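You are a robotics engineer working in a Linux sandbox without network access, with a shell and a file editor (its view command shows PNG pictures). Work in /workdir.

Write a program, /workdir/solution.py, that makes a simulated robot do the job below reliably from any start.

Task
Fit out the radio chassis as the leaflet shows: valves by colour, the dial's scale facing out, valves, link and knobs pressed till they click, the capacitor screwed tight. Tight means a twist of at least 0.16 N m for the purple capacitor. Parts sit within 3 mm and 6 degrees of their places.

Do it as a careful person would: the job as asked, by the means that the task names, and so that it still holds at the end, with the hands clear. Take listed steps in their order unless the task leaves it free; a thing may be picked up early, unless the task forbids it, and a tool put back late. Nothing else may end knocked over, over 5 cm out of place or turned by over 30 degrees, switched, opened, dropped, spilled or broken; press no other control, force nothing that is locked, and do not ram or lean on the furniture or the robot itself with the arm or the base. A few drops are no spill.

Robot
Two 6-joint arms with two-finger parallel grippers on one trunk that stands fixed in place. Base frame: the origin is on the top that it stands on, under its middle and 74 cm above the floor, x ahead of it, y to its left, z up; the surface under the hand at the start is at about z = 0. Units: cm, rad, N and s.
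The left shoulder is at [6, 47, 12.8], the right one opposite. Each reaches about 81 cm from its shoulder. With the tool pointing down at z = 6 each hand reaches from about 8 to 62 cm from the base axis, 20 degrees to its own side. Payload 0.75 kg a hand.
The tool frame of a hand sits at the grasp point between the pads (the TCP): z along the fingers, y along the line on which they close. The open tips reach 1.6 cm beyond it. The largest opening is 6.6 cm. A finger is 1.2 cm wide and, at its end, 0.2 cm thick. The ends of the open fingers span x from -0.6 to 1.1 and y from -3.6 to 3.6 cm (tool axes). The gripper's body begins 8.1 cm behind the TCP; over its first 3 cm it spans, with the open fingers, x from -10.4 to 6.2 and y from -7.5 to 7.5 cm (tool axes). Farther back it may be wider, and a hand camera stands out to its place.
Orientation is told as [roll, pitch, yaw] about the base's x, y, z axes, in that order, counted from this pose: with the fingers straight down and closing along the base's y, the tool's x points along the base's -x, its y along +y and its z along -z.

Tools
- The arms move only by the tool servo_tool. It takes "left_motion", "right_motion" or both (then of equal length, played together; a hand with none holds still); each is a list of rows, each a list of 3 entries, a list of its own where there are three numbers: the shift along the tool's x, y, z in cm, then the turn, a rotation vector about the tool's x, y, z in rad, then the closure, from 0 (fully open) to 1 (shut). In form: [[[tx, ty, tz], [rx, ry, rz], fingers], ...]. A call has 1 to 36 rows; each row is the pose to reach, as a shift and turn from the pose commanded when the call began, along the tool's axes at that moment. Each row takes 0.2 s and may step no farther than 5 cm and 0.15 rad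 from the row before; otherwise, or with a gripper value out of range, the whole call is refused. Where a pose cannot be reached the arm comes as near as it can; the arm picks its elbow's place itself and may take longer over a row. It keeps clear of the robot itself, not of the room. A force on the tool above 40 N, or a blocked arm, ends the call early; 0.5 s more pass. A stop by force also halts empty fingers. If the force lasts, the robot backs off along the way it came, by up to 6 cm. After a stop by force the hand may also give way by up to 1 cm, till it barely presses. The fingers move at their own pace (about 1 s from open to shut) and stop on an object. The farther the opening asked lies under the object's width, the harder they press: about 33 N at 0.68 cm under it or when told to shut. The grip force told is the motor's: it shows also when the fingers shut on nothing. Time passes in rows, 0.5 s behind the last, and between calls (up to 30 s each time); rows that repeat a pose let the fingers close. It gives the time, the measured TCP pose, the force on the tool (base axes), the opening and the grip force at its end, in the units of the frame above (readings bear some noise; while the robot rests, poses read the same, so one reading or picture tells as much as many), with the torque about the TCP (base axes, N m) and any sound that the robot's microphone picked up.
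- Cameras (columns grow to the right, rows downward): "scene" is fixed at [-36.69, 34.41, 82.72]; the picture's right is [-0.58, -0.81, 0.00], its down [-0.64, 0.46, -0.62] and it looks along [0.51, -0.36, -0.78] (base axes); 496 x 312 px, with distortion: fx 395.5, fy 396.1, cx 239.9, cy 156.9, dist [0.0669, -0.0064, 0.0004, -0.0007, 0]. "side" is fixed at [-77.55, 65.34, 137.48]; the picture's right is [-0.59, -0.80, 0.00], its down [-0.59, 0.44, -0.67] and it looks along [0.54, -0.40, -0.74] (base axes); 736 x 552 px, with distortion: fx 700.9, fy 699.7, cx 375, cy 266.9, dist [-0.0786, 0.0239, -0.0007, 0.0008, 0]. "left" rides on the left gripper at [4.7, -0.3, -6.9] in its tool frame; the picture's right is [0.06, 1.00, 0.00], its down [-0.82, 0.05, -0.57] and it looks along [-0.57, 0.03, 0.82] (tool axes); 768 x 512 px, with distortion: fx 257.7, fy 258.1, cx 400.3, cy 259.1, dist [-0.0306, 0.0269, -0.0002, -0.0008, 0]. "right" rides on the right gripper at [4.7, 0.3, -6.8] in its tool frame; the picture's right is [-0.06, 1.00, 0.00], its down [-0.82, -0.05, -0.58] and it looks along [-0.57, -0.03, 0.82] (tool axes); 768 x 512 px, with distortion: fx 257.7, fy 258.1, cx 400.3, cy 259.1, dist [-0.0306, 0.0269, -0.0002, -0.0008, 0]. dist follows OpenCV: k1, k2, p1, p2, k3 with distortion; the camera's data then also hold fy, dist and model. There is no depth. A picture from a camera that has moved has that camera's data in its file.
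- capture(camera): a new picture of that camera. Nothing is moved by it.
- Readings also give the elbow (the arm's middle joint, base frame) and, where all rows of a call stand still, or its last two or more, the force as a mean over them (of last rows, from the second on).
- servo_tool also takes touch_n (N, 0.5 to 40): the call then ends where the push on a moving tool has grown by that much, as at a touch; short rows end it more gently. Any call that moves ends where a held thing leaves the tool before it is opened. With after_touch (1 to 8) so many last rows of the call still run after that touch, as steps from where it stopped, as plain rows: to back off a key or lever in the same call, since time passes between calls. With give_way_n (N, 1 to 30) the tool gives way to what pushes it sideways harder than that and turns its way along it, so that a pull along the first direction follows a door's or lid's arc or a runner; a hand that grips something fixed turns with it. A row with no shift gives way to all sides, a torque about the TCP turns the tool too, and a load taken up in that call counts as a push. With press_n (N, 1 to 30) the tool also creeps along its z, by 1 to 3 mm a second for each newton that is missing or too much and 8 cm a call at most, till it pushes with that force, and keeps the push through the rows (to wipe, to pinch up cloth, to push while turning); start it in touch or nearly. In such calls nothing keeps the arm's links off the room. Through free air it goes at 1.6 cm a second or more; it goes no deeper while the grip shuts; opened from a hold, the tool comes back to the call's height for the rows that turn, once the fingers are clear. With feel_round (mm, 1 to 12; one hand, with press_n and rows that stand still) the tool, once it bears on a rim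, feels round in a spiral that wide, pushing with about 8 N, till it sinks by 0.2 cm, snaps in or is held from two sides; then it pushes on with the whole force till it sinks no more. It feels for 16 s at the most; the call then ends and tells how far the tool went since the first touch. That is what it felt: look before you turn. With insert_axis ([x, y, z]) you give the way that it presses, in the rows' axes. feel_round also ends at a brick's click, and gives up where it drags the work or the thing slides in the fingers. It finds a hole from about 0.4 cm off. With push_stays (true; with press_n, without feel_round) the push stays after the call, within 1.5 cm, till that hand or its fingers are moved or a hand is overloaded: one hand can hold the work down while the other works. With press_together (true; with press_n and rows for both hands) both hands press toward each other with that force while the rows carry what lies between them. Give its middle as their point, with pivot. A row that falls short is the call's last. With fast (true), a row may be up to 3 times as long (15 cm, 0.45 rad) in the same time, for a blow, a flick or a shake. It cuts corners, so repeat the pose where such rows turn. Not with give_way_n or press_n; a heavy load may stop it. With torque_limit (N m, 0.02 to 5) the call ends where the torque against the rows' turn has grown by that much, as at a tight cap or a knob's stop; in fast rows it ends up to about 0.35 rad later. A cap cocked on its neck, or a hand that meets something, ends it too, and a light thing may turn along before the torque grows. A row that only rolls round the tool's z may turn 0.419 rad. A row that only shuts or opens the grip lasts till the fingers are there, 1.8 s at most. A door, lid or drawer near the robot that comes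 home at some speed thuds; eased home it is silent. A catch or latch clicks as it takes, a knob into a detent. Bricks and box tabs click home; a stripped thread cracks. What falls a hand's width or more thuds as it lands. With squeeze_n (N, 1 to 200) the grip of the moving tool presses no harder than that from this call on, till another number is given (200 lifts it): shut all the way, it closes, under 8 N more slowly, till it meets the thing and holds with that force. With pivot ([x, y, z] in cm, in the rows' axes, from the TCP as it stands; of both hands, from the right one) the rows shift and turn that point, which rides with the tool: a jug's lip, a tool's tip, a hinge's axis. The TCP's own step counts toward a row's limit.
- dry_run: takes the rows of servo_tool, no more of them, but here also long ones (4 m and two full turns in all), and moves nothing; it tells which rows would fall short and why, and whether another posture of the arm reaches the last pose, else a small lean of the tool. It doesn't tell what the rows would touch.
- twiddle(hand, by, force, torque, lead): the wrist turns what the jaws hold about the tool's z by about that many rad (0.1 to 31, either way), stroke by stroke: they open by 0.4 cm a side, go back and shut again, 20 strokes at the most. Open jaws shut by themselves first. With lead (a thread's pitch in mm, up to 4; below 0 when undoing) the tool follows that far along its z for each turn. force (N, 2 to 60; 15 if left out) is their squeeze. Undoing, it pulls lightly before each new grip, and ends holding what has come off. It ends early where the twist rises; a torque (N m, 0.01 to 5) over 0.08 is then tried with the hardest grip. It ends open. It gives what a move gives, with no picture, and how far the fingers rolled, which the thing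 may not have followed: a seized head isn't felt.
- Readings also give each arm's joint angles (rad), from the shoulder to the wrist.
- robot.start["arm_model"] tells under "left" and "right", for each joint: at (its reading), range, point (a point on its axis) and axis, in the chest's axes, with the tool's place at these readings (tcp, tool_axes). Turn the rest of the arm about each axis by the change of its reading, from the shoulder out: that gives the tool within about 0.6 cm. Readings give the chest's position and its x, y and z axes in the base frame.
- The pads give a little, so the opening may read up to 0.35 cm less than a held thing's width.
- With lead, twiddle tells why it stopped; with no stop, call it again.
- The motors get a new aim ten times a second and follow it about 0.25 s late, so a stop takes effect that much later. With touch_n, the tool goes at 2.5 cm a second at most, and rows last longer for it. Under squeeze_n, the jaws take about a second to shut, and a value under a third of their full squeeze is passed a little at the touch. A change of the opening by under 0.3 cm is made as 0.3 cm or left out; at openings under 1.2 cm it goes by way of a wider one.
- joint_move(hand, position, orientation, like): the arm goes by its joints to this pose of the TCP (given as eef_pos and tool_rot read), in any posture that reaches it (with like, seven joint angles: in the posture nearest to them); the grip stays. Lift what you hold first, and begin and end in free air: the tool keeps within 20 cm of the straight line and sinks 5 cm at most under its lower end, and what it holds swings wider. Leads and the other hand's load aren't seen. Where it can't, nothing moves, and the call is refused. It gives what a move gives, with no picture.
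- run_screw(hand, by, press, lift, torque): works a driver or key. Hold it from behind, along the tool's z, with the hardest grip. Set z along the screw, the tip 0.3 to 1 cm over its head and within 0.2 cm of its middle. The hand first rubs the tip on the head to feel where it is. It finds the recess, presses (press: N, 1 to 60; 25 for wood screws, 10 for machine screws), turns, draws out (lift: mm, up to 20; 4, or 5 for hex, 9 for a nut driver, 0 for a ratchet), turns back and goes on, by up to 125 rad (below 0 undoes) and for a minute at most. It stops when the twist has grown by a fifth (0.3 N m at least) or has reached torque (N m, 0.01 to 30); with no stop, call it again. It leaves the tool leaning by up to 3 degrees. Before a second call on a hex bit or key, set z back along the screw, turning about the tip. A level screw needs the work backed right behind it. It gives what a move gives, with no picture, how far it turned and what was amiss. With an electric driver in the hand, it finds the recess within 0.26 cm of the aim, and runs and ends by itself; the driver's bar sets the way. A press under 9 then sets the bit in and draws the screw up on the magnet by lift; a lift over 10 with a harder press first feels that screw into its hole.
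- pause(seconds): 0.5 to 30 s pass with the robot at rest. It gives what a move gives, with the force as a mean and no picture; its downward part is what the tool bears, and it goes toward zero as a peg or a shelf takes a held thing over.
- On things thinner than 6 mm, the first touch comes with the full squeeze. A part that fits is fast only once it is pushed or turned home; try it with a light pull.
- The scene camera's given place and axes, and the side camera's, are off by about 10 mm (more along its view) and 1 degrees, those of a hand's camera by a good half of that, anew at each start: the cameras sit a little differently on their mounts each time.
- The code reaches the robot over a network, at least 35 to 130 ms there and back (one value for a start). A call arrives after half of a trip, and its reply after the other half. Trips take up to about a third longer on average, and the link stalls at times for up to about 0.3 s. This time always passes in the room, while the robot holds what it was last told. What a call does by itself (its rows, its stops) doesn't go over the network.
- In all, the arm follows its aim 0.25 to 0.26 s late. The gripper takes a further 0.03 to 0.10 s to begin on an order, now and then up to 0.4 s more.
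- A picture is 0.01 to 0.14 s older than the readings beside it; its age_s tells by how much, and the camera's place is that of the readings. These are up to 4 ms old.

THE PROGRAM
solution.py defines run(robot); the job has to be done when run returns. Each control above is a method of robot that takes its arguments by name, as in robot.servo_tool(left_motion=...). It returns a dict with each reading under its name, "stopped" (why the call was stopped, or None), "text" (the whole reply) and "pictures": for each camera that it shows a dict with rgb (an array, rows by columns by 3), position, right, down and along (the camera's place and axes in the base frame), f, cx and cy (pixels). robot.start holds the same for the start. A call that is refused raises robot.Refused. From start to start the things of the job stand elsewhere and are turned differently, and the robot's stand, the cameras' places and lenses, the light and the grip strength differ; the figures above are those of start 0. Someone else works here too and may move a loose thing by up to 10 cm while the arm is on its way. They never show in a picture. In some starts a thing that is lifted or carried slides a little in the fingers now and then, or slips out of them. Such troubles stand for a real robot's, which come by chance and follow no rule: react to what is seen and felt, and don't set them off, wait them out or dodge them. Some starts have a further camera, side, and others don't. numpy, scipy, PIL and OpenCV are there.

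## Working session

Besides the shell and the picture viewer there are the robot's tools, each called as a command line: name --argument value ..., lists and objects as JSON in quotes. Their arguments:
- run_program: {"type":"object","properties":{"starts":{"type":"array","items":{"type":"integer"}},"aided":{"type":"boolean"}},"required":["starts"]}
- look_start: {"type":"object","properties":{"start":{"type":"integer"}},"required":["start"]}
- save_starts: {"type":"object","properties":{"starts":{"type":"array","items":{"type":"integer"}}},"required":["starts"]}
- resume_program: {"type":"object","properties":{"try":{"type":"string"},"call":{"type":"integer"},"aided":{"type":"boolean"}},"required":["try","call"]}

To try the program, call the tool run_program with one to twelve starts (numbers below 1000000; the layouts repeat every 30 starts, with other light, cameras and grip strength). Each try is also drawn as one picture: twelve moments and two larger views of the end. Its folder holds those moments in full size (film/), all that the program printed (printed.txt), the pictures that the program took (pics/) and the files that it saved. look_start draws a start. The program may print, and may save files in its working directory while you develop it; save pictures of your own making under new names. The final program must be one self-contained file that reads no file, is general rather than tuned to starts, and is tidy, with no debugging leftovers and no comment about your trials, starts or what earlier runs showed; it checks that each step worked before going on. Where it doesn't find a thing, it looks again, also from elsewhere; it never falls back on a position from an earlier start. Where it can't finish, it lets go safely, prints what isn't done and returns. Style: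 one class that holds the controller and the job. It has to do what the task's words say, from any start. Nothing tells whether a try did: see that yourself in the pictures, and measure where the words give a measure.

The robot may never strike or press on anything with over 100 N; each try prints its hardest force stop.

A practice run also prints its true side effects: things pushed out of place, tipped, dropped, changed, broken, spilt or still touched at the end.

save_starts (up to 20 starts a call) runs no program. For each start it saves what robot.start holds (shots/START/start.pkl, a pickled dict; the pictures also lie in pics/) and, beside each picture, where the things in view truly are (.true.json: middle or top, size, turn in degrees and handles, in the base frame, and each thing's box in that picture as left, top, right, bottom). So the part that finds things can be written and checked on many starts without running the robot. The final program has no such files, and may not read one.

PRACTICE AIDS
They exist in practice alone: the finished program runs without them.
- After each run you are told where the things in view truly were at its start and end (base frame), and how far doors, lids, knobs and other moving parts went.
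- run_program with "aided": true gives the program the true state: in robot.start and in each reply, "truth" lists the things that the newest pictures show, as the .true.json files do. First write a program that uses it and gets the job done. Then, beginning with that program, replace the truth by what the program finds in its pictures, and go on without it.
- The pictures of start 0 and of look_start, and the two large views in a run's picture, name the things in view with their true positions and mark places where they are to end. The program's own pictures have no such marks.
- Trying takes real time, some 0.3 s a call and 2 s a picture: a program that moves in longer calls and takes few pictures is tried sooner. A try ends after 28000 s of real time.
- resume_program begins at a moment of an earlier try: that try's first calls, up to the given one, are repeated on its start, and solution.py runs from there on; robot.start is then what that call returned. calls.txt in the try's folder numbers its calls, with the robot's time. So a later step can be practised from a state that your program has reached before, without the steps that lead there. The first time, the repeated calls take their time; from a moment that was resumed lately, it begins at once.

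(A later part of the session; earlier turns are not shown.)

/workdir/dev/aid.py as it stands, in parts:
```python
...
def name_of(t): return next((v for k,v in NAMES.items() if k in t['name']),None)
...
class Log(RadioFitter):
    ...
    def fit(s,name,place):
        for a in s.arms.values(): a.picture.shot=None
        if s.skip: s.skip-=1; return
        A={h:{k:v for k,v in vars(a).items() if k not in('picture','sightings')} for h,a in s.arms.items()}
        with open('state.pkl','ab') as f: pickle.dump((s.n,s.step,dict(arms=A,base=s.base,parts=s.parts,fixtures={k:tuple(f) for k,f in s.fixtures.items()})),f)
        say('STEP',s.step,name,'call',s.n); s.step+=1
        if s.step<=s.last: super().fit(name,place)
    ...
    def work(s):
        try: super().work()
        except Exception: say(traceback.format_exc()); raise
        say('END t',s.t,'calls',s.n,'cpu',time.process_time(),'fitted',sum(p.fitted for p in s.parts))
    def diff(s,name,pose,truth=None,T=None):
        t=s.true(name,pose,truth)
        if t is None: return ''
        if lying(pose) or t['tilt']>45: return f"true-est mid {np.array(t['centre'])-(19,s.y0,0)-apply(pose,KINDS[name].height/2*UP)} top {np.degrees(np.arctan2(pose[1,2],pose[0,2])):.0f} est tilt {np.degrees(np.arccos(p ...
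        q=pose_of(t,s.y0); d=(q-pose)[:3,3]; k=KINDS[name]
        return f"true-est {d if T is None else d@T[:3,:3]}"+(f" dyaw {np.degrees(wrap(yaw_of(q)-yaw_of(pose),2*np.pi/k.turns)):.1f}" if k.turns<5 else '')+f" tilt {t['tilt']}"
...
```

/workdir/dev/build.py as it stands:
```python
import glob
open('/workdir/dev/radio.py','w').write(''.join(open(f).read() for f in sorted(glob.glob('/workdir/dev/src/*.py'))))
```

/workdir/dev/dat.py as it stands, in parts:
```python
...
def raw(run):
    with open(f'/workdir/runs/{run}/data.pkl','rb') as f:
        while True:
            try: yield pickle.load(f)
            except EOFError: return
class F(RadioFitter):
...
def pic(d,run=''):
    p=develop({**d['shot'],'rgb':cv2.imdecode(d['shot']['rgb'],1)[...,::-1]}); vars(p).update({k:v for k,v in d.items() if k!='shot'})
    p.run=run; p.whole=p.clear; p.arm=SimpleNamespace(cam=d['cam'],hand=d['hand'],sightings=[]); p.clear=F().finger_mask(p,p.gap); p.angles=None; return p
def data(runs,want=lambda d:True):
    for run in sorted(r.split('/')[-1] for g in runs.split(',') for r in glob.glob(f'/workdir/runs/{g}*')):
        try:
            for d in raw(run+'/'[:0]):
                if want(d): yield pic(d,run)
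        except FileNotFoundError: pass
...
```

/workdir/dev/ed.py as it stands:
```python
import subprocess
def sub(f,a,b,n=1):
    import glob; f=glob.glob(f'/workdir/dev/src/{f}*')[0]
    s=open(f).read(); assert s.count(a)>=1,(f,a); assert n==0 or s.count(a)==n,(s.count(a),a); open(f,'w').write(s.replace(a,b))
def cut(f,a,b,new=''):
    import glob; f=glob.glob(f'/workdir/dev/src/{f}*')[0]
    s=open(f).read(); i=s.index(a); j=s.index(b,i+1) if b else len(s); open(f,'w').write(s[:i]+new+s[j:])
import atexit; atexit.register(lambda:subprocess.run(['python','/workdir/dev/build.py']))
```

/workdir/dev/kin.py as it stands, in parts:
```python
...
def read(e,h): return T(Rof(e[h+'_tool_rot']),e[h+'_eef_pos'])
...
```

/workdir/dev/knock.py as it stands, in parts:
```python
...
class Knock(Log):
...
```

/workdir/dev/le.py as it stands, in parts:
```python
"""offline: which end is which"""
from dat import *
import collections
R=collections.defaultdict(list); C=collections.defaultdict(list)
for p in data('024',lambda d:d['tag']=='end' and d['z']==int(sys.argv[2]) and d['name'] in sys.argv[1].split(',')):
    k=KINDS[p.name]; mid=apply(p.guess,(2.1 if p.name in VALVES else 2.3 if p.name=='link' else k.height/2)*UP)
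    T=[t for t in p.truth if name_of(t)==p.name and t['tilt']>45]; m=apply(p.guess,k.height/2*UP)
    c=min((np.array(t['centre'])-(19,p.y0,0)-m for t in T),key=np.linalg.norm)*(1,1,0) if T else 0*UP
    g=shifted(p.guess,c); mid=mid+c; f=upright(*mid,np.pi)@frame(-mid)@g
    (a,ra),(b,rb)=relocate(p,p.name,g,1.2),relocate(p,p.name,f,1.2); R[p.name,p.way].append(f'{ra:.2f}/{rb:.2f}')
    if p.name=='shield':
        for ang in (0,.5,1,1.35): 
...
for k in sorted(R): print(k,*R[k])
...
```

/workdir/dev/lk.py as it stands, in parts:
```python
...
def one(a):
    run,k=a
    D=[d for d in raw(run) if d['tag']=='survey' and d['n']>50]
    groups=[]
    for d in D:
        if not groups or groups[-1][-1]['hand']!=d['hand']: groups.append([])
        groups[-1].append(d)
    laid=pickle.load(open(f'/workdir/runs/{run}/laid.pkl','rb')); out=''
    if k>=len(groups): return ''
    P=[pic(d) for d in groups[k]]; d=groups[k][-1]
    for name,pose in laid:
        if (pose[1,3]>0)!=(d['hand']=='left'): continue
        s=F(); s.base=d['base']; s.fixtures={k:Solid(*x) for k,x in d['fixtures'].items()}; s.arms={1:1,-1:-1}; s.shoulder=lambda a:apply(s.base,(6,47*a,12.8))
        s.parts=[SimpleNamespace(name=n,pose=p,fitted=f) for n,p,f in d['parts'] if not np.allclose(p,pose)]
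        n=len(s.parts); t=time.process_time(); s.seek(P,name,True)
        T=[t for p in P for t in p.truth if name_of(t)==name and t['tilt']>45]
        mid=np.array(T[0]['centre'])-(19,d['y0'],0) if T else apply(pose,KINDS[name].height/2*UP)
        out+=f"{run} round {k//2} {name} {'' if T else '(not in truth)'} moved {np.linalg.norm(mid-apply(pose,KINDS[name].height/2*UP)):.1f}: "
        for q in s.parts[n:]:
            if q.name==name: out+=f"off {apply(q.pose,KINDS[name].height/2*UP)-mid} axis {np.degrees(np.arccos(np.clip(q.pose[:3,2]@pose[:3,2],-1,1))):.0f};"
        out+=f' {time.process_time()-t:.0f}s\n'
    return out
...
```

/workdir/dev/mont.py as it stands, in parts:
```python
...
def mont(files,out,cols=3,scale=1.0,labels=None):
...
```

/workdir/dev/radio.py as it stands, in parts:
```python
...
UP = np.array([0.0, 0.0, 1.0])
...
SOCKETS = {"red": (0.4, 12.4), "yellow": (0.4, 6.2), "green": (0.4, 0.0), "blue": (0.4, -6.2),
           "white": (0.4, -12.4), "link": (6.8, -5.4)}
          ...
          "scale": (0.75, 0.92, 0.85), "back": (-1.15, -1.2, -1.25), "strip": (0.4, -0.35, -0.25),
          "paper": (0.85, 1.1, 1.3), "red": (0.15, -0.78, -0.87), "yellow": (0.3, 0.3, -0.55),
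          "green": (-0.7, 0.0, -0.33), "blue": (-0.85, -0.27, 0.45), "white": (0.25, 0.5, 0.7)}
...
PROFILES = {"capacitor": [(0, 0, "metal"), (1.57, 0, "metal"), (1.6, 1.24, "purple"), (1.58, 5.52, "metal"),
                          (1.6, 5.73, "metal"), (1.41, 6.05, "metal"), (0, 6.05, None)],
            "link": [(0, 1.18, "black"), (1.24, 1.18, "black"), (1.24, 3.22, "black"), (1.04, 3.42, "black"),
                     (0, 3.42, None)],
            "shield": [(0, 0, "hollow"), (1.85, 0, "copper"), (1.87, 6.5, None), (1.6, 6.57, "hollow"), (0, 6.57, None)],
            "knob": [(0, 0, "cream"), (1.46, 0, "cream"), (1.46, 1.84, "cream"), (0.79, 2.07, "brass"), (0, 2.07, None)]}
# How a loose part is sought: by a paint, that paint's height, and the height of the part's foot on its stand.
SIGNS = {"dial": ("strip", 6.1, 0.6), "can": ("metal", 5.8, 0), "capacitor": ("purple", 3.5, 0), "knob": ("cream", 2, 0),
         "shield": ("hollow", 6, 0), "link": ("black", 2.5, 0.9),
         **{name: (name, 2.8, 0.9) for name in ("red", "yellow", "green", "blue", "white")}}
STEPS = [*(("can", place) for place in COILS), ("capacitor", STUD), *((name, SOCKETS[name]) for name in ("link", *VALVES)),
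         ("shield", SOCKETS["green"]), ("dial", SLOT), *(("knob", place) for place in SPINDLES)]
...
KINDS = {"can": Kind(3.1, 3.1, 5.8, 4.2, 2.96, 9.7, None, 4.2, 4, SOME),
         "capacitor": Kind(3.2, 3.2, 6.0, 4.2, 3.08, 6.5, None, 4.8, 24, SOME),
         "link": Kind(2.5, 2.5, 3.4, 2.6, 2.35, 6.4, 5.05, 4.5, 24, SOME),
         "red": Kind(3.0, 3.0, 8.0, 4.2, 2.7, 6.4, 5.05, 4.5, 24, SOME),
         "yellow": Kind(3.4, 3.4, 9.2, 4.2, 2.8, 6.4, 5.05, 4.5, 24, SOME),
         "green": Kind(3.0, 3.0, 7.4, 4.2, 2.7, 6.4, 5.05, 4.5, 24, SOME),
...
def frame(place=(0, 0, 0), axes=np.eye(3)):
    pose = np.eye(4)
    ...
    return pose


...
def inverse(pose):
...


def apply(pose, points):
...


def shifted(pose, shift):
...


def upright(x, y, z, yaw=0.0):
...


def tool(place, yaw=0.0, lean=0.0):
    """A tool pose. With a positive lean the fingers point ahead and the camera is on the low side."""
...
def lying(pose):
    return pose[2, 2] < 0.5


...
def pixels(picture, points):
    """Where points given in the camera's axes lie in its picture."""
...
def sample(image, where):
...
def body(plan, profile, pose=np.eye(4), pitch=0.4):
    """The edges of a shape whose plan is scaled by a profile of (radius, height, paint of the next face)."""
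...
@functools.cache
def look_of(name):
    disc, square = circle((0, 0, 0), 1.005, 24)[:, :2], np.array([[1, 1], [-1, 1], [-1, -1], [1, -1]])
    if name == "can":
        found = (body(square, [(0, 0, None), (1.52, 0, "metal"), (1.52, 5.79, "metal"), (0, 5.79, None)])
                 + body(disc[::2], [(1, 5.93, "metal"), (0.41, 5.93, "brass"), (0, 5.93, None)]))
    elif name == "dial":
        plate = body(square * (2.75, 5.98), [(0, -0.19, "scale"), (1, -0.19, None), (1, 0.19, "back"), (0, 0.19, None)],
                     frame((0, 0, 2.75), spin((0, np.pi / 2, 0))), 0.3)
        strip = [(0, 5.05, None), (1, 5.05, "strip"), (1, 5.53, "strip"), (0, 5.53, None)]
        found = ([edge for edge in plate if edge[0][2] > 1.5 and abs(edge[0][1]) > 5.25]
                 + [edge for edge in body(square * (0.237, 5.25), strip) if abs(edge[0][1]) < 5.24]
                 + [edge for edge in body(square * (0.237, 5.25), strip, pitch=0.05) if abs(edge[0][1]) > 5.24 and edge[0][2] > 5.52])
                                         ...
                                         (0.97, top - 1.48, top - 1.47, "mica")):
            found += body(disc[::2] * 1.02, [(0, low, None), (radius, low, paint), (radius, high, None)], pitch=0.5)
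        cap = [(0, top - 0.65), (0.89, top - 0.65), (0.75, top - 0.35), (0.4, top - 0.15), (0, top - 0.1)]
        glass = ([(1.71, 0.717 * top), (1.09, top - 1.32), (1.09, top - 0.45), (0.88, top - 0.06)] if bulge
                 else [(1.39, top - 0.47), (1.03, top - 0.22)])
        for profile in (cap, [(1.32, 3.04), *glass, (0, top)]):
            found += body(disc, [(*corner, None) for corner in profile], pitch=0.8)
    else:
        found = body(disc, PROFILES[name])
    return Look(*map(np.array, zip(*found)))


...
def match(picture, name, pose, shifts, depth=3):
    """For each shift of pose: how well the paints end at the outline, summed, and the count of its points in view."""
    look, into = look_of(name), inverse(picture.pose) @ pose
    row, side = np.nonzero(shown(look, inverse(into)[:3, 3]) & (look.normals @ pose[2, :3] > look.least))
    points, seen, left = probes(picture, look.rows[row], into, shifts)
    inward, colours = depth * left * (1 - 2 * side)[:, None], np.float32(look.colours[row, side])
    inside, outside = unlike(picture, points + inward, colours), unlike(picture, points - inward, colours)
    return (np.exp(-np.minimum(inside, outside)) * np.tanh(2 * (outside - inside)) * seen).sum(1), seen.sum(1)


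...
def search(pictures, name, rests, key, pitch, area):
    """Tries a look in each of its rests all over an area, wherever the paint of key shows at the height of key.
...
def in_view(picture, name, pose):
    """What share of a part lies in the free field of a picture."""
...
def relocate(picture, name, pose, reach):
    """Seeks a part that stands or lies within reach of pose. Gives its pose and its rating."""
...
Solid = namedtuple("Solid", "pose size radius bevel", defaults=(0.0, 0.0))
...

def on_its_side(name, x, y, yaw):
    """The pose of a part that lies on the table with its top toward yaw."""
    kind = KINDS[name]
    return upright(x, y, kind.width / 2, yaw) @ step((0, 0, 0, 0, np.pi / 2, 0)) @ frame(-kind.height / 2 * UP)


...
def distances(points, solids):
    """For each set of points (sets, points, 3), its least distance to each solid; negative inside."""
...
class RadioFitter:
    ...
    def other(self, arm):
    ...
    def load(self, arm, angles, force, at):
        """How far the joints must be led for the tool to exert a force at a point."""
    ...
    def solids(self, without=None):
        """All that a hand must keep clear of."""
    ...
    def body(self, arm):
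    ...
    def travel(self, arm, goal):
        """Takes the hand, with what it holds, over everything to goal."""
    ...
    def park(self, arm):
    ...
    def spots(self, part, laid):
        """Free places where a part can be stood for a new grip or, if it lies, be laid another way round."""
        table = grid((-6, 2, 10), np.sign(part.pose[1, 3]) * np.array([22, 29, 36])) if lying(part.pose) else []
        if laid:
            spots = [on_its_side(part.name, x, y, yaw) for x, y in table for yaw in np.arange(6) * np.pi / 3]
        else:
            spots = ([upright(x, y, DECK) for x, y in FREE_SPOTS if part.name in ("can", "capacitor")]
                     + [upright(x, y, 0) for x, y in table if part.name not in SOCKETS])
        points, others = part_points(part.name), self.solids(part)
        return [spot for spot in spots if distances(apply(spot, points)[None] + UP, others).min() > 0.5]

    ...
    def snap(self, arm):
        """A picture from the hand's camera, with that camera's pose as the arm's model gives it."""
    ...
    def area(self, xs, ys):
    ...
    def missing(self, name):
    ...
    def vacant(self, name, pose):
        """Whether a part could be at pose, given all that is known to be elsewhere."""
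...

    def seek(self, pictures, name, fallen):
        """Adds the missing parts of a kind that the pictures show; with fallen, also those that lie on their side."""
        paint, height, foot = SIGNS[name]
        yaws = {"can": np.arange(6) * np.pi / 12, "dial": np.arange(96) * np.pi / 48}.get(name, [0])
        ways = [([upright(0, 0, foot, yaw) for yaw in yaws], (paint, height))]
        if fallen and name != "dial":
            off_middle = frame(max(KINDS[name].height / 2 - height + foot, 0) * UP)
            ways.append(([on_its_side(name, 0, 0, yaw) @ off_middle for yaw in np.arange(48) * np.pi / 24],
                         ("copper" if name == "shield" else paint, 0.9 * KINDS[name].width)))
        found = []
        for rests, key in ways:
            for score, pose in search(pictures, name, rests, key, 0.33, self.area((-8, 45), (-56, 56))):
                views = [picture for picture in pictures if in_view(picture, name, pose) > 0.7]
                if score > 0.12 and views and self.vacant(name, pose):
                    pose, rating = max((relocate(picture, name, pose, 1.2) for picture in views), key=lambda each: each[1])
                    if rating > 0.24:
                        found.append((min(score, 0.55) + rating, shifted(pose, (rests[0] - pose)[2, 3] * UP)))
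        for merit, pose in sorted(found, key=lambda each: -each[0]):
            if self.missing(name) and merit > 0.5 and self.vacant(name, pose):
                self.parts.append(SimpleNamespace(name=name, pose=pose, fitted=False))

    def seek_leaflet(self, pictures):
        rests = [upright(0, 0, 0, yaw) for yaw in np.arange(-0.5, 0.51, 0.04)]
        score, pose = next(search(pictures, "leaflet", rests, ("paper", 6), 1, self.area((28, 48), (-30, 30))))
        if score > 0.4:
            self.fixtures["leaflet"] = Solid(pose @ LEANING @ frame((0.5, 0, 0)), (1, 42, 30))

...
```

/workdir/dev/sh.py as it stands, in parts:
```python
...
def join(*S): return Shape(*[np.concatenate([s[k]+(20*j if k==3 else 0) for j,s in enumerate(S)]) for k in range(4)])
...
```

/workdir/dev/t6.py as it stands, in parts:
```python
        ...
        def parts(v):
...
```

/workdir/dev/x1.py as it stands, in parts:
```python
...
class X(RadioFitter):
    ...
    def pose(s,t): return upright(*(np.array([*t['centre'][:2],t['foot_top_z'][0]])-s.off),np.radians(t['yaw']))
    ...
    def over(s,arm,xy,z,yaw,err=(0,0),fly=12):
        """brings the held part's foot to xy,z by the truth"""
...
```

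View /workdir/v/lv.png

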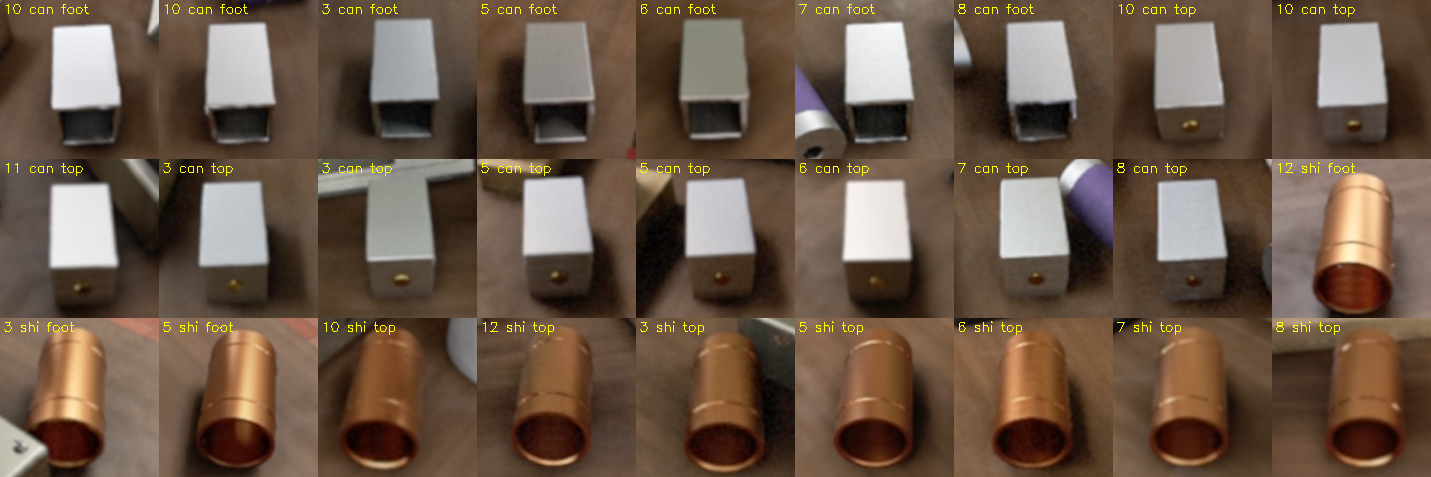

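```bash
cd /workdir/dev; python - <<'EOF'
from ed import *
sub('1head','''"paper": (0.85, 1.1, 1.3), "red"''','''"inside": (-1.15, -0.9, -0.65), "gleam": (0.1, -0.1, -0.42), "glow": (-1.0, -1.75, -1.8),
          "paper": (0.85, 1.1, 1.3), "red"''')
sub('1head','''            "knob": [(0, 0, "cream"), (1.46''','''            "fallen shield": [(0, 0, "glow"), (1.76, 0, None), (1.85, 0, "gleam"), (1.87, 6.5, None), (1.6, 6.57, "glow"),
                              (0, 6.57, None)],
            "knob": [(0, 0, "cream"), (1.46''')
sub('3w','def look_of(name):','def look_of(name, fallen):')
sub('3w','[(0, 0, None), (1.52, 0, "metal")','[(0, 0, "inside"), (1.38, 0, None), (1.52, 0, "metal")')
sub('3w','body(disc, PROFILES[name])','body(disc, PROFILES.get("fallen " * fallen + name, PROFILES[name]))')
sub('3w','look_of(name),','look_of(name, lying(pose)),',3)
sub('2geo','return pose[2, 2] < 0.5','return bool(pose[2, 2] < 0.5)')
sub('8find','"copper" if name','"gleam" if name')
EOF
python le.py can,shield 13 | head -4;python le.py can,shield 8 | head -4; sed -i "s/        if (pose\[1,3\]>0)/        if name not in sys.argv[2].split(','): continue\n        if (pose[1,3]>0)/" lk.py; OMP_NUM_THREADS=1 python lk.py 022,024 shield
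```

```text
('can', -1) 0.65/0.53 0.60/0.60 0.66/0.65 0.65/0.62 0.64/0.60 0.64/0.65 0.65/0.62 0.63/0.55 0.63/0.57
('can', 1) 0.64/0.53 0.61/0.56 0.52/0.49 0.61/0.56 0.61/0.58 0.62/0.60 0.62/0.59 0.53/0.53 0.63/0.57 0.57/0.52
('shield', -1) 0.45/0.38 0.56/0.48 0.45/0.42 0.53/0.48 0.51/0.46
('shield', 1) 0.43/0.46 0.44/0.45 0.36/0.41 0.39/0.44 0.41/0.47 0.43/0.47 0.43/0.48
('can', -1) 0.61/0.56 0.59/0.61 0.66/0.66 0.64/0.61 0.66/0.64 0.58/0.55 0.61/0.59
('can', 1) 0.63/0.55 0.60/0.53 0.54/0.51 0.62/0.59 0.58/0.51 0.62/0.59 0.63/0.56 0.56/0.55 0.59/0.53 0.58/0.54
('shield', -1) 0.57/0.47 0.46/0.39 0.56/0.47
('shield', 1) 0.43/0.48 0.39/0.43 0.35/0.42 0.37/0.45 0.38/0.44 0.41/0.48 0.44/0.51
022_start0 round 0 shield  moved 0.6: off [-0.19 -0.09 -0.  ] axis 0; 11s
022_start0 round 1 shield  moved 0.6: off [-0.03  0.   -0.  ] axis 1; 14s
022_start0 round 2 shield  moved 0.6: off [-0.08 -0.08 -0.  ] axis 1; 15s
022_start1 round 0 shield  moved 0.3: off [-0.05 -0.17 -0.  ] axis 179; 29s
022_start1 round 1 shield  moved 0.3: off [-0.25 -0.02  0.  ] axis 179; 29s
022_start1 round 2 shield  moved 0.3: off [-0.42 -0.08  0.  ] axis 0; 32s
022_start13 round 0 shield  moved 1.0: off [-0.   -0.08  0.  ] axis 179; 20s
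022_start13 round 1 shield  moved 1.0: off [ 0.11  0.16 -0.  ] axis 180; 21s
022_start13 round 2 shield  moved 1.0: off [-0.08 -0.09  0.  ] axis 1; 22s
022_start2 round 0 shield  moved 0.1: off [-0.21  0.04  0.1 ] axis 180; 29s
022_start2 round 1 shield  moved 0.1: off [-0.18  0.1   0.1 ] axis 180; 33s
022_start2 round 2 shield  moved 0.1: off [-0.06 -0.09  0.1 ] axis 179; 32s
022_start4 round 0 shield  moved 0.6: off [-0.02 -0.03  0.  ] axis 180; 26s
022_start4 round 1 shield  moved 0.6: off [-0.16  0.12 -0.  ] axis 1; 29s
022_start4 round 2 shield  moved 0.6: off [ 0.13 -0.12 -0.  ] axis 179; 26s
022_start9 round 0 shield  moved 0.8: off [-0.27 -0.26 -0.  ] axis 180; 23s
022_start9 round 1 shield  moved 0.8: off [-0.24 -0.12  0.  ] axis 180; 24s
022_start9 round 2 shield  moved 0.8: off [-0.14 -0.11 -0.  ] axis 1; 22s
024_start10 round 0 shield  moved 0.8: off [-0.1  -0.16 -0.  ] axis 180; 24s
024_start12 round 0 shield  moved 0.4: off [ 0.03 -0.06 -0.  ] axis 179; 18s
024_start3 round 0 shield  moved 0.5: off [-0.27 -0.14 -0.  ] axis 0; 22s
024_start5 round 0 shield  moved 0.3: off [0.04 0.09 0.1 ] axis 0; 22s
024_start6 round 0 shield  moved 0.4: off [-0.13 -0.01  0.1 ] axis 179; 35s
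024_start7 round 0 shield  moved 0.1: off [-0.12  0.33 -0.  ] axis 175; 18s
024_start8 round 0 shield  moved 0.6: off [ 0.12 -0.07  0.1 ] axis 177; 16s
```

```bash
cd /workdir/dev; cat > le3.py <<'EOF'
from dat import *
ims={1:[],-1:[]}; name=sys.argv[1]
for p in data('024',lambda d:d['tag']=='end' and d['name']==name and d['z']==int(sys.argv[2])):
    k=KINDS[p.name]; T=[t for t in p.truth if name_of(t)==p.name and t['tilt']>45]; m=apply(p.guess,k.height/2*UP)
    c=min((np.array(t['centre'])-(19,p.y0,0)-m for t in T),key=np.linalg.norm)*(1,1,0) if T else 0*UP
    a,_=relocate(p,p.name,shifted(p.guess,c),1.2); e=apply(a,(k.height if p.way>0 else 0)*UP); side=np.cross(UP,a[:3,2])
    g=np.arange(-2.4,2.4,.03); X=e+g[None,:,None]*side-g[:,None,None]*UP
    o=sample(p.rgb,pixels(p,apply(inverse(p.pose),X))); o=np.ascontiguousarray((255*(np.clip(o,0,255)/255)**.6).astype(np.uint8)[...,::-1])
    for r in (1.6,1.87):
        for t in np.arange(16)*np.pi/8: o[int(80+r/.03*np.sin(t)),int(80+r/.03*np.cos(t))]=(0,255,0)
    ims[p.way].append(o)
n=max(map(len,ims.values())); mont([*ims[1],*[ims[1][0]*0]*(n-len(ims[1])),*ims[-1]],'/workdir/v/lv.png',n,1.2)
EOF
python le3.py shield 8
```

```text
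(no output)
```

View /workdir/v/lv.png

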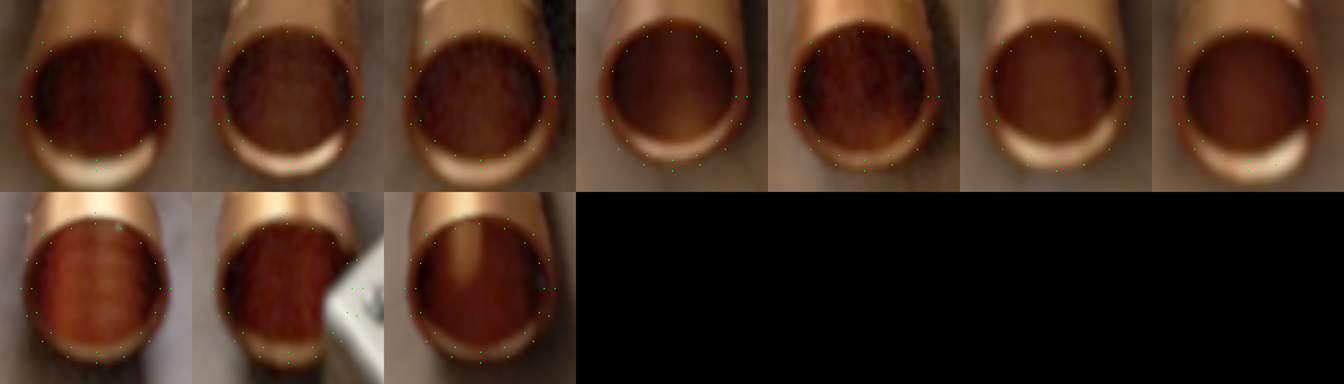

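```bash
cd /workdir/dev; cat > le4.py <<'EOF'
from dat import *
P=list(data('024',lambda d:d['tag']=='end' and d['name']=='shield' and d['z']==13))
V={'a':[(0,0,"glow"),(1.85,0,"gleam"),(1.87,6.5,None),(1.6,6.57,"glow"),(0,6.57,None)],
   'b':[(0,0,"glow"),(1.7,0,None),(1.82,0,"gleam"),(1.95,6.45,None),(1.6,6.57,"glow"),(0,6.57,None)],
   'c':[(0,0,"glow"),(1.72,0,"gleam"),(1.82,.05,"gleam"),(1.85,6.3,"gleam"),(1.95,6.45,None),(1.62,6.5,"glow"),(0,6.5,None)],
   'd':[(0,0,"glow"),(1.76,0,"gleam"),(1.95,6.45,"copper"),(1.62,6.5,"glow"),(0,6.5,None)],
   'e':[(0,0,"glow"),(1.78,0,"gleam"),(1.93,6.45,None),(1.62,6.45,"glow"),(0,6.45,None)],
   'f':[(0,0,"glow"),(1.75,0,"gleam"),(1.87,6.45,"gleam"),(1.62,6.5,"glow"),(0,6.5,None)]}
for v,pr in V.items():
    PROFILES['fallen shield']=pr; look_of.cache_clear(); R={1:[],-1:[]}
    for p in P:
        k=KINDS[p.name]; T=[t for t in p.truth if name_of(t)==p.name and t['tilt']>45]; m=apply(p.guess,k.height/2*UP)
        c=min((np.array(t['centre'])-(19,p.y0,0)-m for t in T),key=np.linalg.norm)*(1,1,0)
        g=shifted(p.guess,c); mid=m+c; f=upright(*mid,np.pi)@frame(-mid)@g
        R[p.way].append(relocate(p,p.name,g,1.2)[1]-relocate(p,p.name,f,1.2)[1])
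    print(v,np.array(R[-1]),np.array(R[1]))
EOF
OMP_NUM_THREADS=1 python le4.py
```

```text
a [0.05 0.07 0.04 0.03 0.03] [-0.02  0.   -0.02 -0.03 -0.03 -0.03 -0.04]
b [0.1  0.1  0.1  0.04 0.11] [-0.04 -0.08 -0.05 -0.09 -0.06 -0.06 -0.06]
c [-0.01 -0.01  0.   -0.04 -0.03] [ 0.04  0.01  0.03  0.03 -0.01 -0.02  0.03]
d [0.16 0.14 0.15 0.09 0.13] [-0.09 -0.05 -0.04 -0.06 -0.07 -0.1  -0.07]
e [0.11 0.08 0.1  0.02 0.07] [-0.03 -0.04  0.02 -0.03 -0.03 -0.04 -0.04]
f [0.11 0.1  0.13 0.14 0.08] [-0.07 -0.1  -0.04 -0.01 -0.04 -0.07 -0.07]
```

```bash
cd /workdir/dev; python - <<'EOF'
s=open('le4.py').read(); i=s.index("V={"); j=s.index("for v,pr")
s=s[:i]+'''V={(a,b,c,d,e):[(0,0,"glow"),(a,0,e),(b,0,"gleam"),(c,6.45,e),(d,6.45,"glow"),(0,6.45,None)] for a,b in ((1.68,1.8),(1.62,1.8),(1.72,1.85)) for c,d in ((1.95,1.6),(1.88,1.6),(1.95,1.68)) for e in (None,'copper')}
'''+s[j:]
s=s.replace("print(v,np.array(R[-1]),np.array(R[1]))","print(v,np.array(R[-1]),np.array(R[1]),(np.concatenate([R[1],R[-1]])>0).sum())")
open('le4.py','w').write(s)
EOF
OMP_NUM_THREADS=1 python le4.py
```

```text
(1.68, 1.8, 1.95, 1.6, None) [0.12 0.12 0.09 0.01 0.09] [-0.05 -0.06 -0.01 -0.05 -0.02 -0.03 -0.05] 5
(1.68, 1.8, 1.95, 1.6, 'copper') [ 0.1   0.11  0.07 -0.01  0.08] [-0.03 -0.03  0.02 -0.01  0.03 -0.01 -0.02] 6
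(1.68, 1.8, 1.88, 1.6, None) [ 0.04  0.08  0.06 -0.01  0.03] [-0.03 -0.05 -0.   -0.02  0.01 -0.04 -0.04] 5
(1.68, 1.8, 1.88, 1.6, 'copper') [ 0.03  0.06  0.05 -0.01  0.02] [-0.01 -0.03  0.02  0.01  0.04 -0.02 -0.02] 7
(1.68, 1.8, 1.95, 1.68, None) [0.08 0.04 0.07 0.03 0.07] [-0.03 -0.07 -0.01 -0.05 -0.02 -0.07 -0.01] 5
(1.68, 1.8, 1.95, 1.68, 'copper') [0.06 0.04 0.05 0.02 0.05] [-0.03 -0.05  0.01 -0.02  0.   -0.05 -0.03] 7
(1.62, 1.8, 1.95, 1.6, None) [ 0.09  0.1   0.08 -0.01  0.06] [-0.04 -0.03 -0.   -0.02 -0.01 -0.03 -0.04] 4
(1.62, 1.8, 1.95, 1.6, 'copper') [ 0.08  0.09  0.07 -0.02  0.06] [-0.03 -0.01  0.01  0.01  0.02 -0.03 -0.03] 7
(1.62, 1.8, 1.88, 1.6, None) [ 0.03  0.05  0.04 -0.03  0.03] [-0.03 -0.05 -0.   -0.01  0.01 -0.05 -0.05] 5
(1.62, 1.8, 1.88, 1.6, 'copper') [ 0.02  0.04  0.04 -0.03  0.02] [-0.02 -0.03  0.01  0.01  0.02 -0.03 -0.03] 7
(1.62, 1.8, 1.95, 1.68, None) [0.05 0.02 0.06 0.01 0.04] [-0.02 -0.04  0.   -0.03 -0.02 -0.06 -0.01] 6
(1.62, 1.8, 1.95, 1.68, 'copper') [ 0.04  0.03  0.05 -0.    0.04] [-0.03 -0.03 -0.    0.   -0.01 -0.06 -0.05] 5
(1.72, 1.85, 1.95, 1.6, None) [0.09 0.1  0.08 0.02 0.07] [-0.02 -0.02 -0.03 -0.08 -0.02 -0.03 -0.06] 5
(1.72, 1.85, 1.95, 1.6, 'copper') [0.09 0.09 0.06 0.   0.07] [-0.    0.   -0.   -0.03  0.02 -0.01 -0.02] 7
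(1.72, 1.85, 1.88, 1.6, None) [0.04 0.06 0.05 0.01 0.05] [-0.01 -0.02 -0.02 -0.02 -0.02 -0.03 -0.06] 5
(1.72, 1.85, 1.88, 1.6, 'copper') [0.04 0.05 0.04 0.   0.03] [ 0.01 -0.    0.01  0.01  0.01 -0.   -0.02] 9
(1.72, 1.85, 1.95, 1.68, None) [0.07 0.04 0.07 0.03 0.05] [-0.04 -0.02 -0.03 -0.07 -0.05 -0.02 -0.02] 5
(1.72, 1.85, 1.95, 1.68, 'copper') [0.06 0.05 0.05 0.02 0.04] [-0.03 -0.01 -0.01 -0.04 -0.01 -0.   -0.01] 5
```

```bash
cd /workdir/dev; python - <<'EOF'
from ed import *
cut('1head','            "fallen shield"','            "knob": [','''            "fallen shield": [(0, 0, "glow"), (1.72, 0, "copper"), (1.85, 0, "gleam"), (1.95, 6.45, "copper"),
                              (1.6, 6.45, "glow"), (0, 6.45, None)],
''')
cut('8find','    def seek(self','    def seek_leaflet','''    def candidates(self, pictures, name, fallen):
        """Yields poses, each with its merit, at which the pictures seem to show a part that stands or has fallen over."""
        paint, height, foot = SIGNS[name]
        if fallen:
            rests = [on_its_side(name, 0, 0, yaw) @ frame((KINDS[name].height / 2 - body_middle(name)) * UP)
                     for yaw in np.arange(48) * np.pi / 24]
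            paint, height = "gleam" if name == "shield" else paint, 0.9 * KINDS[name].width
        else:
            yaws = {"can": np.arange(6) * np.pi / 12, "dial": np.arange(96) * np.pi / 48}.get(name, [0])
            rests = [upright(0, 0, foot, yaw) for yaw in yaws]
        for score, pose in search(pictures, name, rests, (paint, height), 0.33, self.area((-8, 45), (-56, 56))):
            views = [picture for picture in pictures if in_view(picture, name, pose) > 0.7]
            if score > 0.12 and views and self.vacant(name, pose):
                pose, rating = max((relocate(picture, name, pose, 1.2) for picture in views), key=lambda each: each[1])
                if rating > 0.24:
                    yield min(score, 0.55) + rating, shifted(pose, (rests[0] - pose)[2, 3] * UP)

    def seek(self, pictures, name, fallen):
        """Adds the missing parts of a kind that the pictures show; with fallen, also those that lie on their side."""
        found = list(self.candidates(pictures, name, False))
        if fallen and name not in ("dial", "link"):
            found += self.candidates(pictures, name, True)
        for merit, pose in sorted(found, key=lambda each: -each[0]):
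            if self.missing(name) and merit > 0.5 and self.vacant(name, pose):
                self.parts.append(SimpleNamespace(name=name, pose=pose, fitted=False))
                if lying(pose):
                    self.examine(self.parts[-1])

    def examine(self, part):
        """Looks at a lying part from both ends, to tell its top from its foot."""
        middle, axis = apply(part.pose, body_middle(part.name) * UP), part.pose[:3, 2]
        poses, ratings = [part.pose, upright(*middle, np.pi) @ shifted(part.pose, -middle)], np.zeros(2)
        arm = self.arms["left" if middle[1] > self.base[1, 3] else "right"]
        self.park(self.other(arm))
        for out in (axis, -axis):
            goals = (tool((*(middle + away * out)[:2], height), np.arctan2(-out[1], -out[0]))
                     for away, height in ((13, 13), (9, 9), (11, 16)))
            for goal in goals:
                with contextlib.suppress(Trouble):
                    if distances(apply(goal, self.body(arm))[None], self.solids()).min() > 1:
                        self.travel(arm, goal)
                        picture = self.snap(arm)
                        ratings += [relocate(picture, part.name, pose, 1.2)[1] for pose in poses]
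                        break
        part.pose = poses[ratings.argmax()]

''')
sub('4solid','''def on_its_side(''','''def body_middle(name):
    """The height over a part's foot of the middle of what is not glass or pins."""
    return 2.15 if name in SOCKETS else KINDS[name].height / 2


def on_its_side(''')
EOF
cat > lu.py <<'EOF'
"""offline: upright against lying merits"""
from dat import *
import multiprocessing as mp,time
def one(a):
    run,hand=a; out=[]; knock=run[:3] in('022','024')
    D=[d for d in raw(run) if d['tag']=='survey' and d['hand']==hand]; E=next(d for d in raw(run) if d['tag']=='close') if not knock else D[-1]
    D=D[-4:] if knock else D[:4]; P=[pic(d) for d in D]
    laid=pickle.load(open(f'/workdir/runs/{run}/laid.pkl','rb')) if knock else list({n:(n,p) for n,p,f in E['parts']}.values())
    for name,pose in laid:
        if (pose[1,3]>0)!=(hand=='left') or name not in sys.argv[2].split(','): continue
        s=F(); s.base=E['base']; s.fixtures={k:Solid(*x) for k,x in E['fixtures'].items()}; s.arms={1:1,-1:-1}; s.shoulder=lambda a:apply(s.base,(6,47*a,12.8))
        s.parts=[SimpleNamespace(name=n,pose=p,fitted=f) for n,p,f in E['parts'] if not np.allclose(p,pose)]
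        mid=apply(pose,body_middle(name)*UP); t=f"{name} {'lies' if knock else 'stands'} {run}"
        for fallen in (False,True):
            c=sorted(s.candidates(P,name,fallen),key=lambda e:-e[0])
            t+=(' | lying ' if fallen else ' | upright ')+' '.join(f"{m:.2f}@{np.linalg.norm((apply(q,body_middle(name)*UP)-mid)[:2]):.1f}" for m,q in c[:4])
        out.append(t)
    return out
if __name__=='__main__':
    runs=sorted(r.split('/')[-1] for g in sys.argv[1].split(',') for r in glob.glob(f'/workdir/runs/{g}*'))
    with mp.Pool(2) as pool:
        for l in sorted(l for out in pool.imap(one,[(r,h) for r in runs for h in('left','right')]) for l in out): print(l)
EOF
time OMP_NUM_THREADS=1 OPENBLAS_NUM_THREADS=1 timeout 570 python lu.py 020_start7,020_start80,020_start84,020_start86,024 can,capacitor,shield,knob,blue,white
```

```text
blue lies 024_start10 | upright  | lying 
blue lies 024_start12 | upright  | lying 0.47@0.5
blue lies 024_start3 | upright  | lying 
blue lies 024_start7 | upright  | lying 0.42@4.6
blue lies 024_start8 | upright  | lying 
blue stands 020_start70 | upright 0.97@0.0 | lying 
blue stands 020_start73 | upright 1.07@0.0 | lying 0.53@1.3
blue stands 020_start78 | upright 0.96@0.0 | lying 0.53@0.8
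blue stands 020_start80 | upright 1.03@0.0 | lying 
blue stands 020_start84 | upright 1.03@0.0 | lying 
blue stands 020_start86 | upright 1.01@0.0 | lying 0.56@1.3 0.42@0.7
can lies 024_start10 | upright  | lying 1.21@0.2
can lies 024_start10 | upright  | lying 1.21@0.2
can lies 024_start11 | upright 1.17@26.4 | lying 1.14@0.2 0.69@1.9
can lies 024_start3 | upright 0.49@4.2 | lying 1.10@0.1 0.65@3.0
can lies 024_start3 | upright 0.54@1.4 | lying 1.30@0.5 0.81@0.5
can lies 024_start5 | upright 0.56@0.4 | lying 1.23@0.3 0.66@21.9
can lies 024_start5 | upright 0.58@1.2 | lying 1.25@0.2 0.66@8.5
can lies 024_start6 | upright 0.53@2.2 | lying 1.13@0.0 0.73@10.7
can lies 024_start7 | upright 0.50@2.1 | lying 1.25@0.1
can lies 024_start8 | upright 0.59@0.4 0.56@1.3 | lying 1.16@0.3
can stands 020_start70 | upright 1.20@0.0 | lying 0.66@2.6
can stands 020_start73 | upright 1.16@0.0 | lying 0.84@2.1
can stands 020_start78 | upright 1.14@0.0 | lying 0.75@2.3 0.70@10.0
can stands 020_start80 | upright 1.16@0.0 | lying 
can stands 020_start84 | upright 1.16@0.0 | lying 0.70@1.5 0.64@6.7
can stands 020_start86 | upright 1.18@0.0 | lying 0.72@19.9
capacitor lies 024_start10 | upright  | lying 1.18@0.0 0.58@0.5 0.55@1.2
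capacitor lies 024_start11 | upright  | lying 1.12@0.3 0.57@0.8
capacitor lies 024_start12 | upright  | lying 1.05@0.9 0.69@0.5 0.61@0.1
capacitor lies 024_start3 | upright 0.61@0.5 | lying 1.07@0.4
capacitor lies 024_start5 | upright  | lying 1.04@0.2
capacitor lies 024_start6 | upright  | lying 1.09@0.1 0.70@0.1 0.63@0.8
capacitor lies 024_start7 | upright  | lying 1.05@0.8 0.49@0.8
capacitor lies 024_start8 | upright 0.72@1.2 | lying 1.09@0.9
capacitor stands 020_start70 | upright 1.16@0.0 | lying 0.57@2.1
capacitor stands 020_start73 | upright 1.15@0.0 | lying 0.62@1.3
capacitor stands 020_start78 | upright 1.12@0.0 | lying 
capacitor stands 020_start80 | upright 1.17@0.0 | lying 0.55@0.3
capacitor stands 020_start84 | upright 1.17@0.0 | lying 0.61@1.0
capacitor stands 020_start86 | upright 1.14@0.0 0.68@0.6 | lying 0.64@2.5
knob lies 024_start10 | upright  | lying 0.77@0.4
knob lies 024_start11 | upright  | lying 0.89@0.4
knob lies 024_start12 | upright 0.53@24.9 0.48@26.2 | lying 0.92@0.2
knob lies 024_start3 | upright  | lying 0.96@0.3
knob lies 024_start5 | upright  | lying 0.99@0.1
knob lies 024_start7 | upright  | lying 1.03@0.3
knob stands 020_start70 | upright 1.22@0.0 0.50@43.8 | lying 
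knob stands 020_start73 | upright 1.27@0.0 | lying 
knob stands 020_start78 | upright 1.22@0.0 0.57@28.1 | lying 0.70@26.9
knob stands 020_start80 | upright 1.20@0.0 | lying 
knob stands 020_start84 | upright 1.17@0.0 | lying 0.70@36.4 0.63@43.2
knob stands 020_start86 | upright 1.26@0.0 | lying 
shield lies 024_start10 | upright  | lying 0.54@0.6 0.49@37.8
shield lies 024_start12 | upright  | lying 0.77@0.3 0.45@1.3 0.43@1.2 0.43@26.0
shield lies 024_start3 | upright  | lying 0.58@0.5
shield lies 024_start5 | upright  | lying 0.62@0.1
shield lies 024_start6 | upright  | lying 0.57@0.2 0.45@1.8
shield lies 024_start7 | upright  | lying 0.47@25.9 0.47@0.2 0.44@1.7
shield lies 024_start8 | upright  | lying 0.52@0.7
shield stands 020_start70 | upright 0.92@0.0 | lying 
shield stands 020_start73 | upright 1.03@0.0 | lying 
shield stands 020_start78 | upright 0.89@0.0 | lying 
shield stands 020_start80 | upright 0.93@0.0 | lying 
shield stands 020_start84 | upright 0.74@0.0 | lying 
shield stands 020_start86 | upright 0.73@0.0 | lying 
white stands 020_start70 | upright 0.88@0.0 | lying 0.74@12.2 0.71@11.1
white stands 020_start73 | upright 0.78@0.0 | lying 0.66@10.1
white stands 020_start78 | upright 0.81@0.0 | lying 
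white stands 020_start80 | upright 0.92@0.1 | lying 
white stands 020_start84 | upright 0.89@0.0 | lying 
white stands 020_start86 | upright 0.83@0.0 | lying 
real	9m8.174s
user	17m38.805s
sys	0m1.350s
```

```bash
cd /workdir/dev; python - <<'EOF'
from ed import *
cut('4solid','def body_middle','def on_its_side','')
sub('1head','STEPS = [*(("can"','''# Parts that can be told when they have fallen over: by which paint, and from what merit on.
FALLEN = {"can": ("metal", 0.9), "capacitor": ("purple", 0.9), "knob": ("cream", 0.75), "shield": ("gleam", 0.5)}
STEPS = [*(("can"''')
cut('8find','    def candidates(self','        for merit, pose in sorted','''    def candidates(self, pictures, name, rests, key, least):
        """Yields the poses, each with its merit, at which the pictures show a part in one of its rests."""
        for score, pose in search(pictures, name, rests, key, 0.33, self.area((-8, 45), (-56, 56))):
            views = [picture for picture in pictures if in_view(picture, name, pose) > 0.7]
            if score > 0.12 and views and self.vacant(name, pose):
                pose, rating = max((relocate(picture, name, pose, 1.2) for picture in views), key=lambda each: each[1])
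                merit = min(score, 0.55) + rating
                if rating > 0.24 and merit > least:
                    yield merit, shifted(pose, (rests[0] - pose)[2, 3] * UP)

    def seek(self, pictures, name, fallen):
        """Adds the missing parts of a kind that the pictures show; with fallen, also those that lie on their side."""
        paint, height, foot = SIGNS[name]
        yaws = {"can": np.arange(6) * np.pi / 12, "dial": np.arange(96) * np.pi / 48}.get(name, [0])
        found = list(self.candidates(pictures, name, [upright(0, 0, foot, yaw) for yaw in yaws], (paint, height), 0.5))
        if fallen and name in FALLEN:
            paint, least = FALLEN[name]
            rests = [on_its_side(name, 0, 0, yaw) for yaw in np.arange(48) * np.pi / 24]
            found += self.candidates(pictures, name, rests, (paint, 0.9 * KINDS[name].width), least)
''')
sub('8find','for merit, pose in sorted(found','for _, pose in sorted(found')
sub('8find',' and merit > 0.5 and self.vacant',' and self.vacant')
sub('8find','body_middle(part.name) * UP','KINDS[part.name].height / 2 * UP')
sub('6plan','[upright(x, y, 0) for x, y in table if part.name not in SOCKETS]','[upright(x, y, 0) for x, y in table]')
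EOF
python - <<'EOF'
s=open('/workdir/dev/knock.py').read()
s+='''    def fit(s,name,place):
        try: super().fit(name,place)
        except Trouble as e: say('FAILED',name,e)
'''
open('/workdir/dev/knock.py','w').write(s)
s=open('/workdir/dev/aid.py').read()
s+='''    def examine(s,part):
        g=part.pose; real=radio.relocate
        def spy(p,name,pose,reach):
            q,r=real(p,name,pose,reach); say('      end',p.n,f'{r:.2f}',s.diff(name,q)); return q,r
        radio.relocate=spy
        try: super().examine(part)
        finally: radio.relocate=real
        say('   EXAMINED',part.name,'flipped' if part.pose is not g else 'kept','top',np.degrees(np.arctan2(part.pose[1,2],part.pose[0,2])).round())
'''
open('/workdir/dev/aid.py','w').write(s)
EOF
cat > ../solution.py <<'EOF'
import sys; sys.path.insert(0,'/workdir/dev')
from knock import *
Knock.last=99; Knock.names=('can','capacitor','shield','knob'); Knock.surveys=0
def run(robot): Knock(robot).work()
EOF
python -c "import knock"
```

```text
(no output)
```

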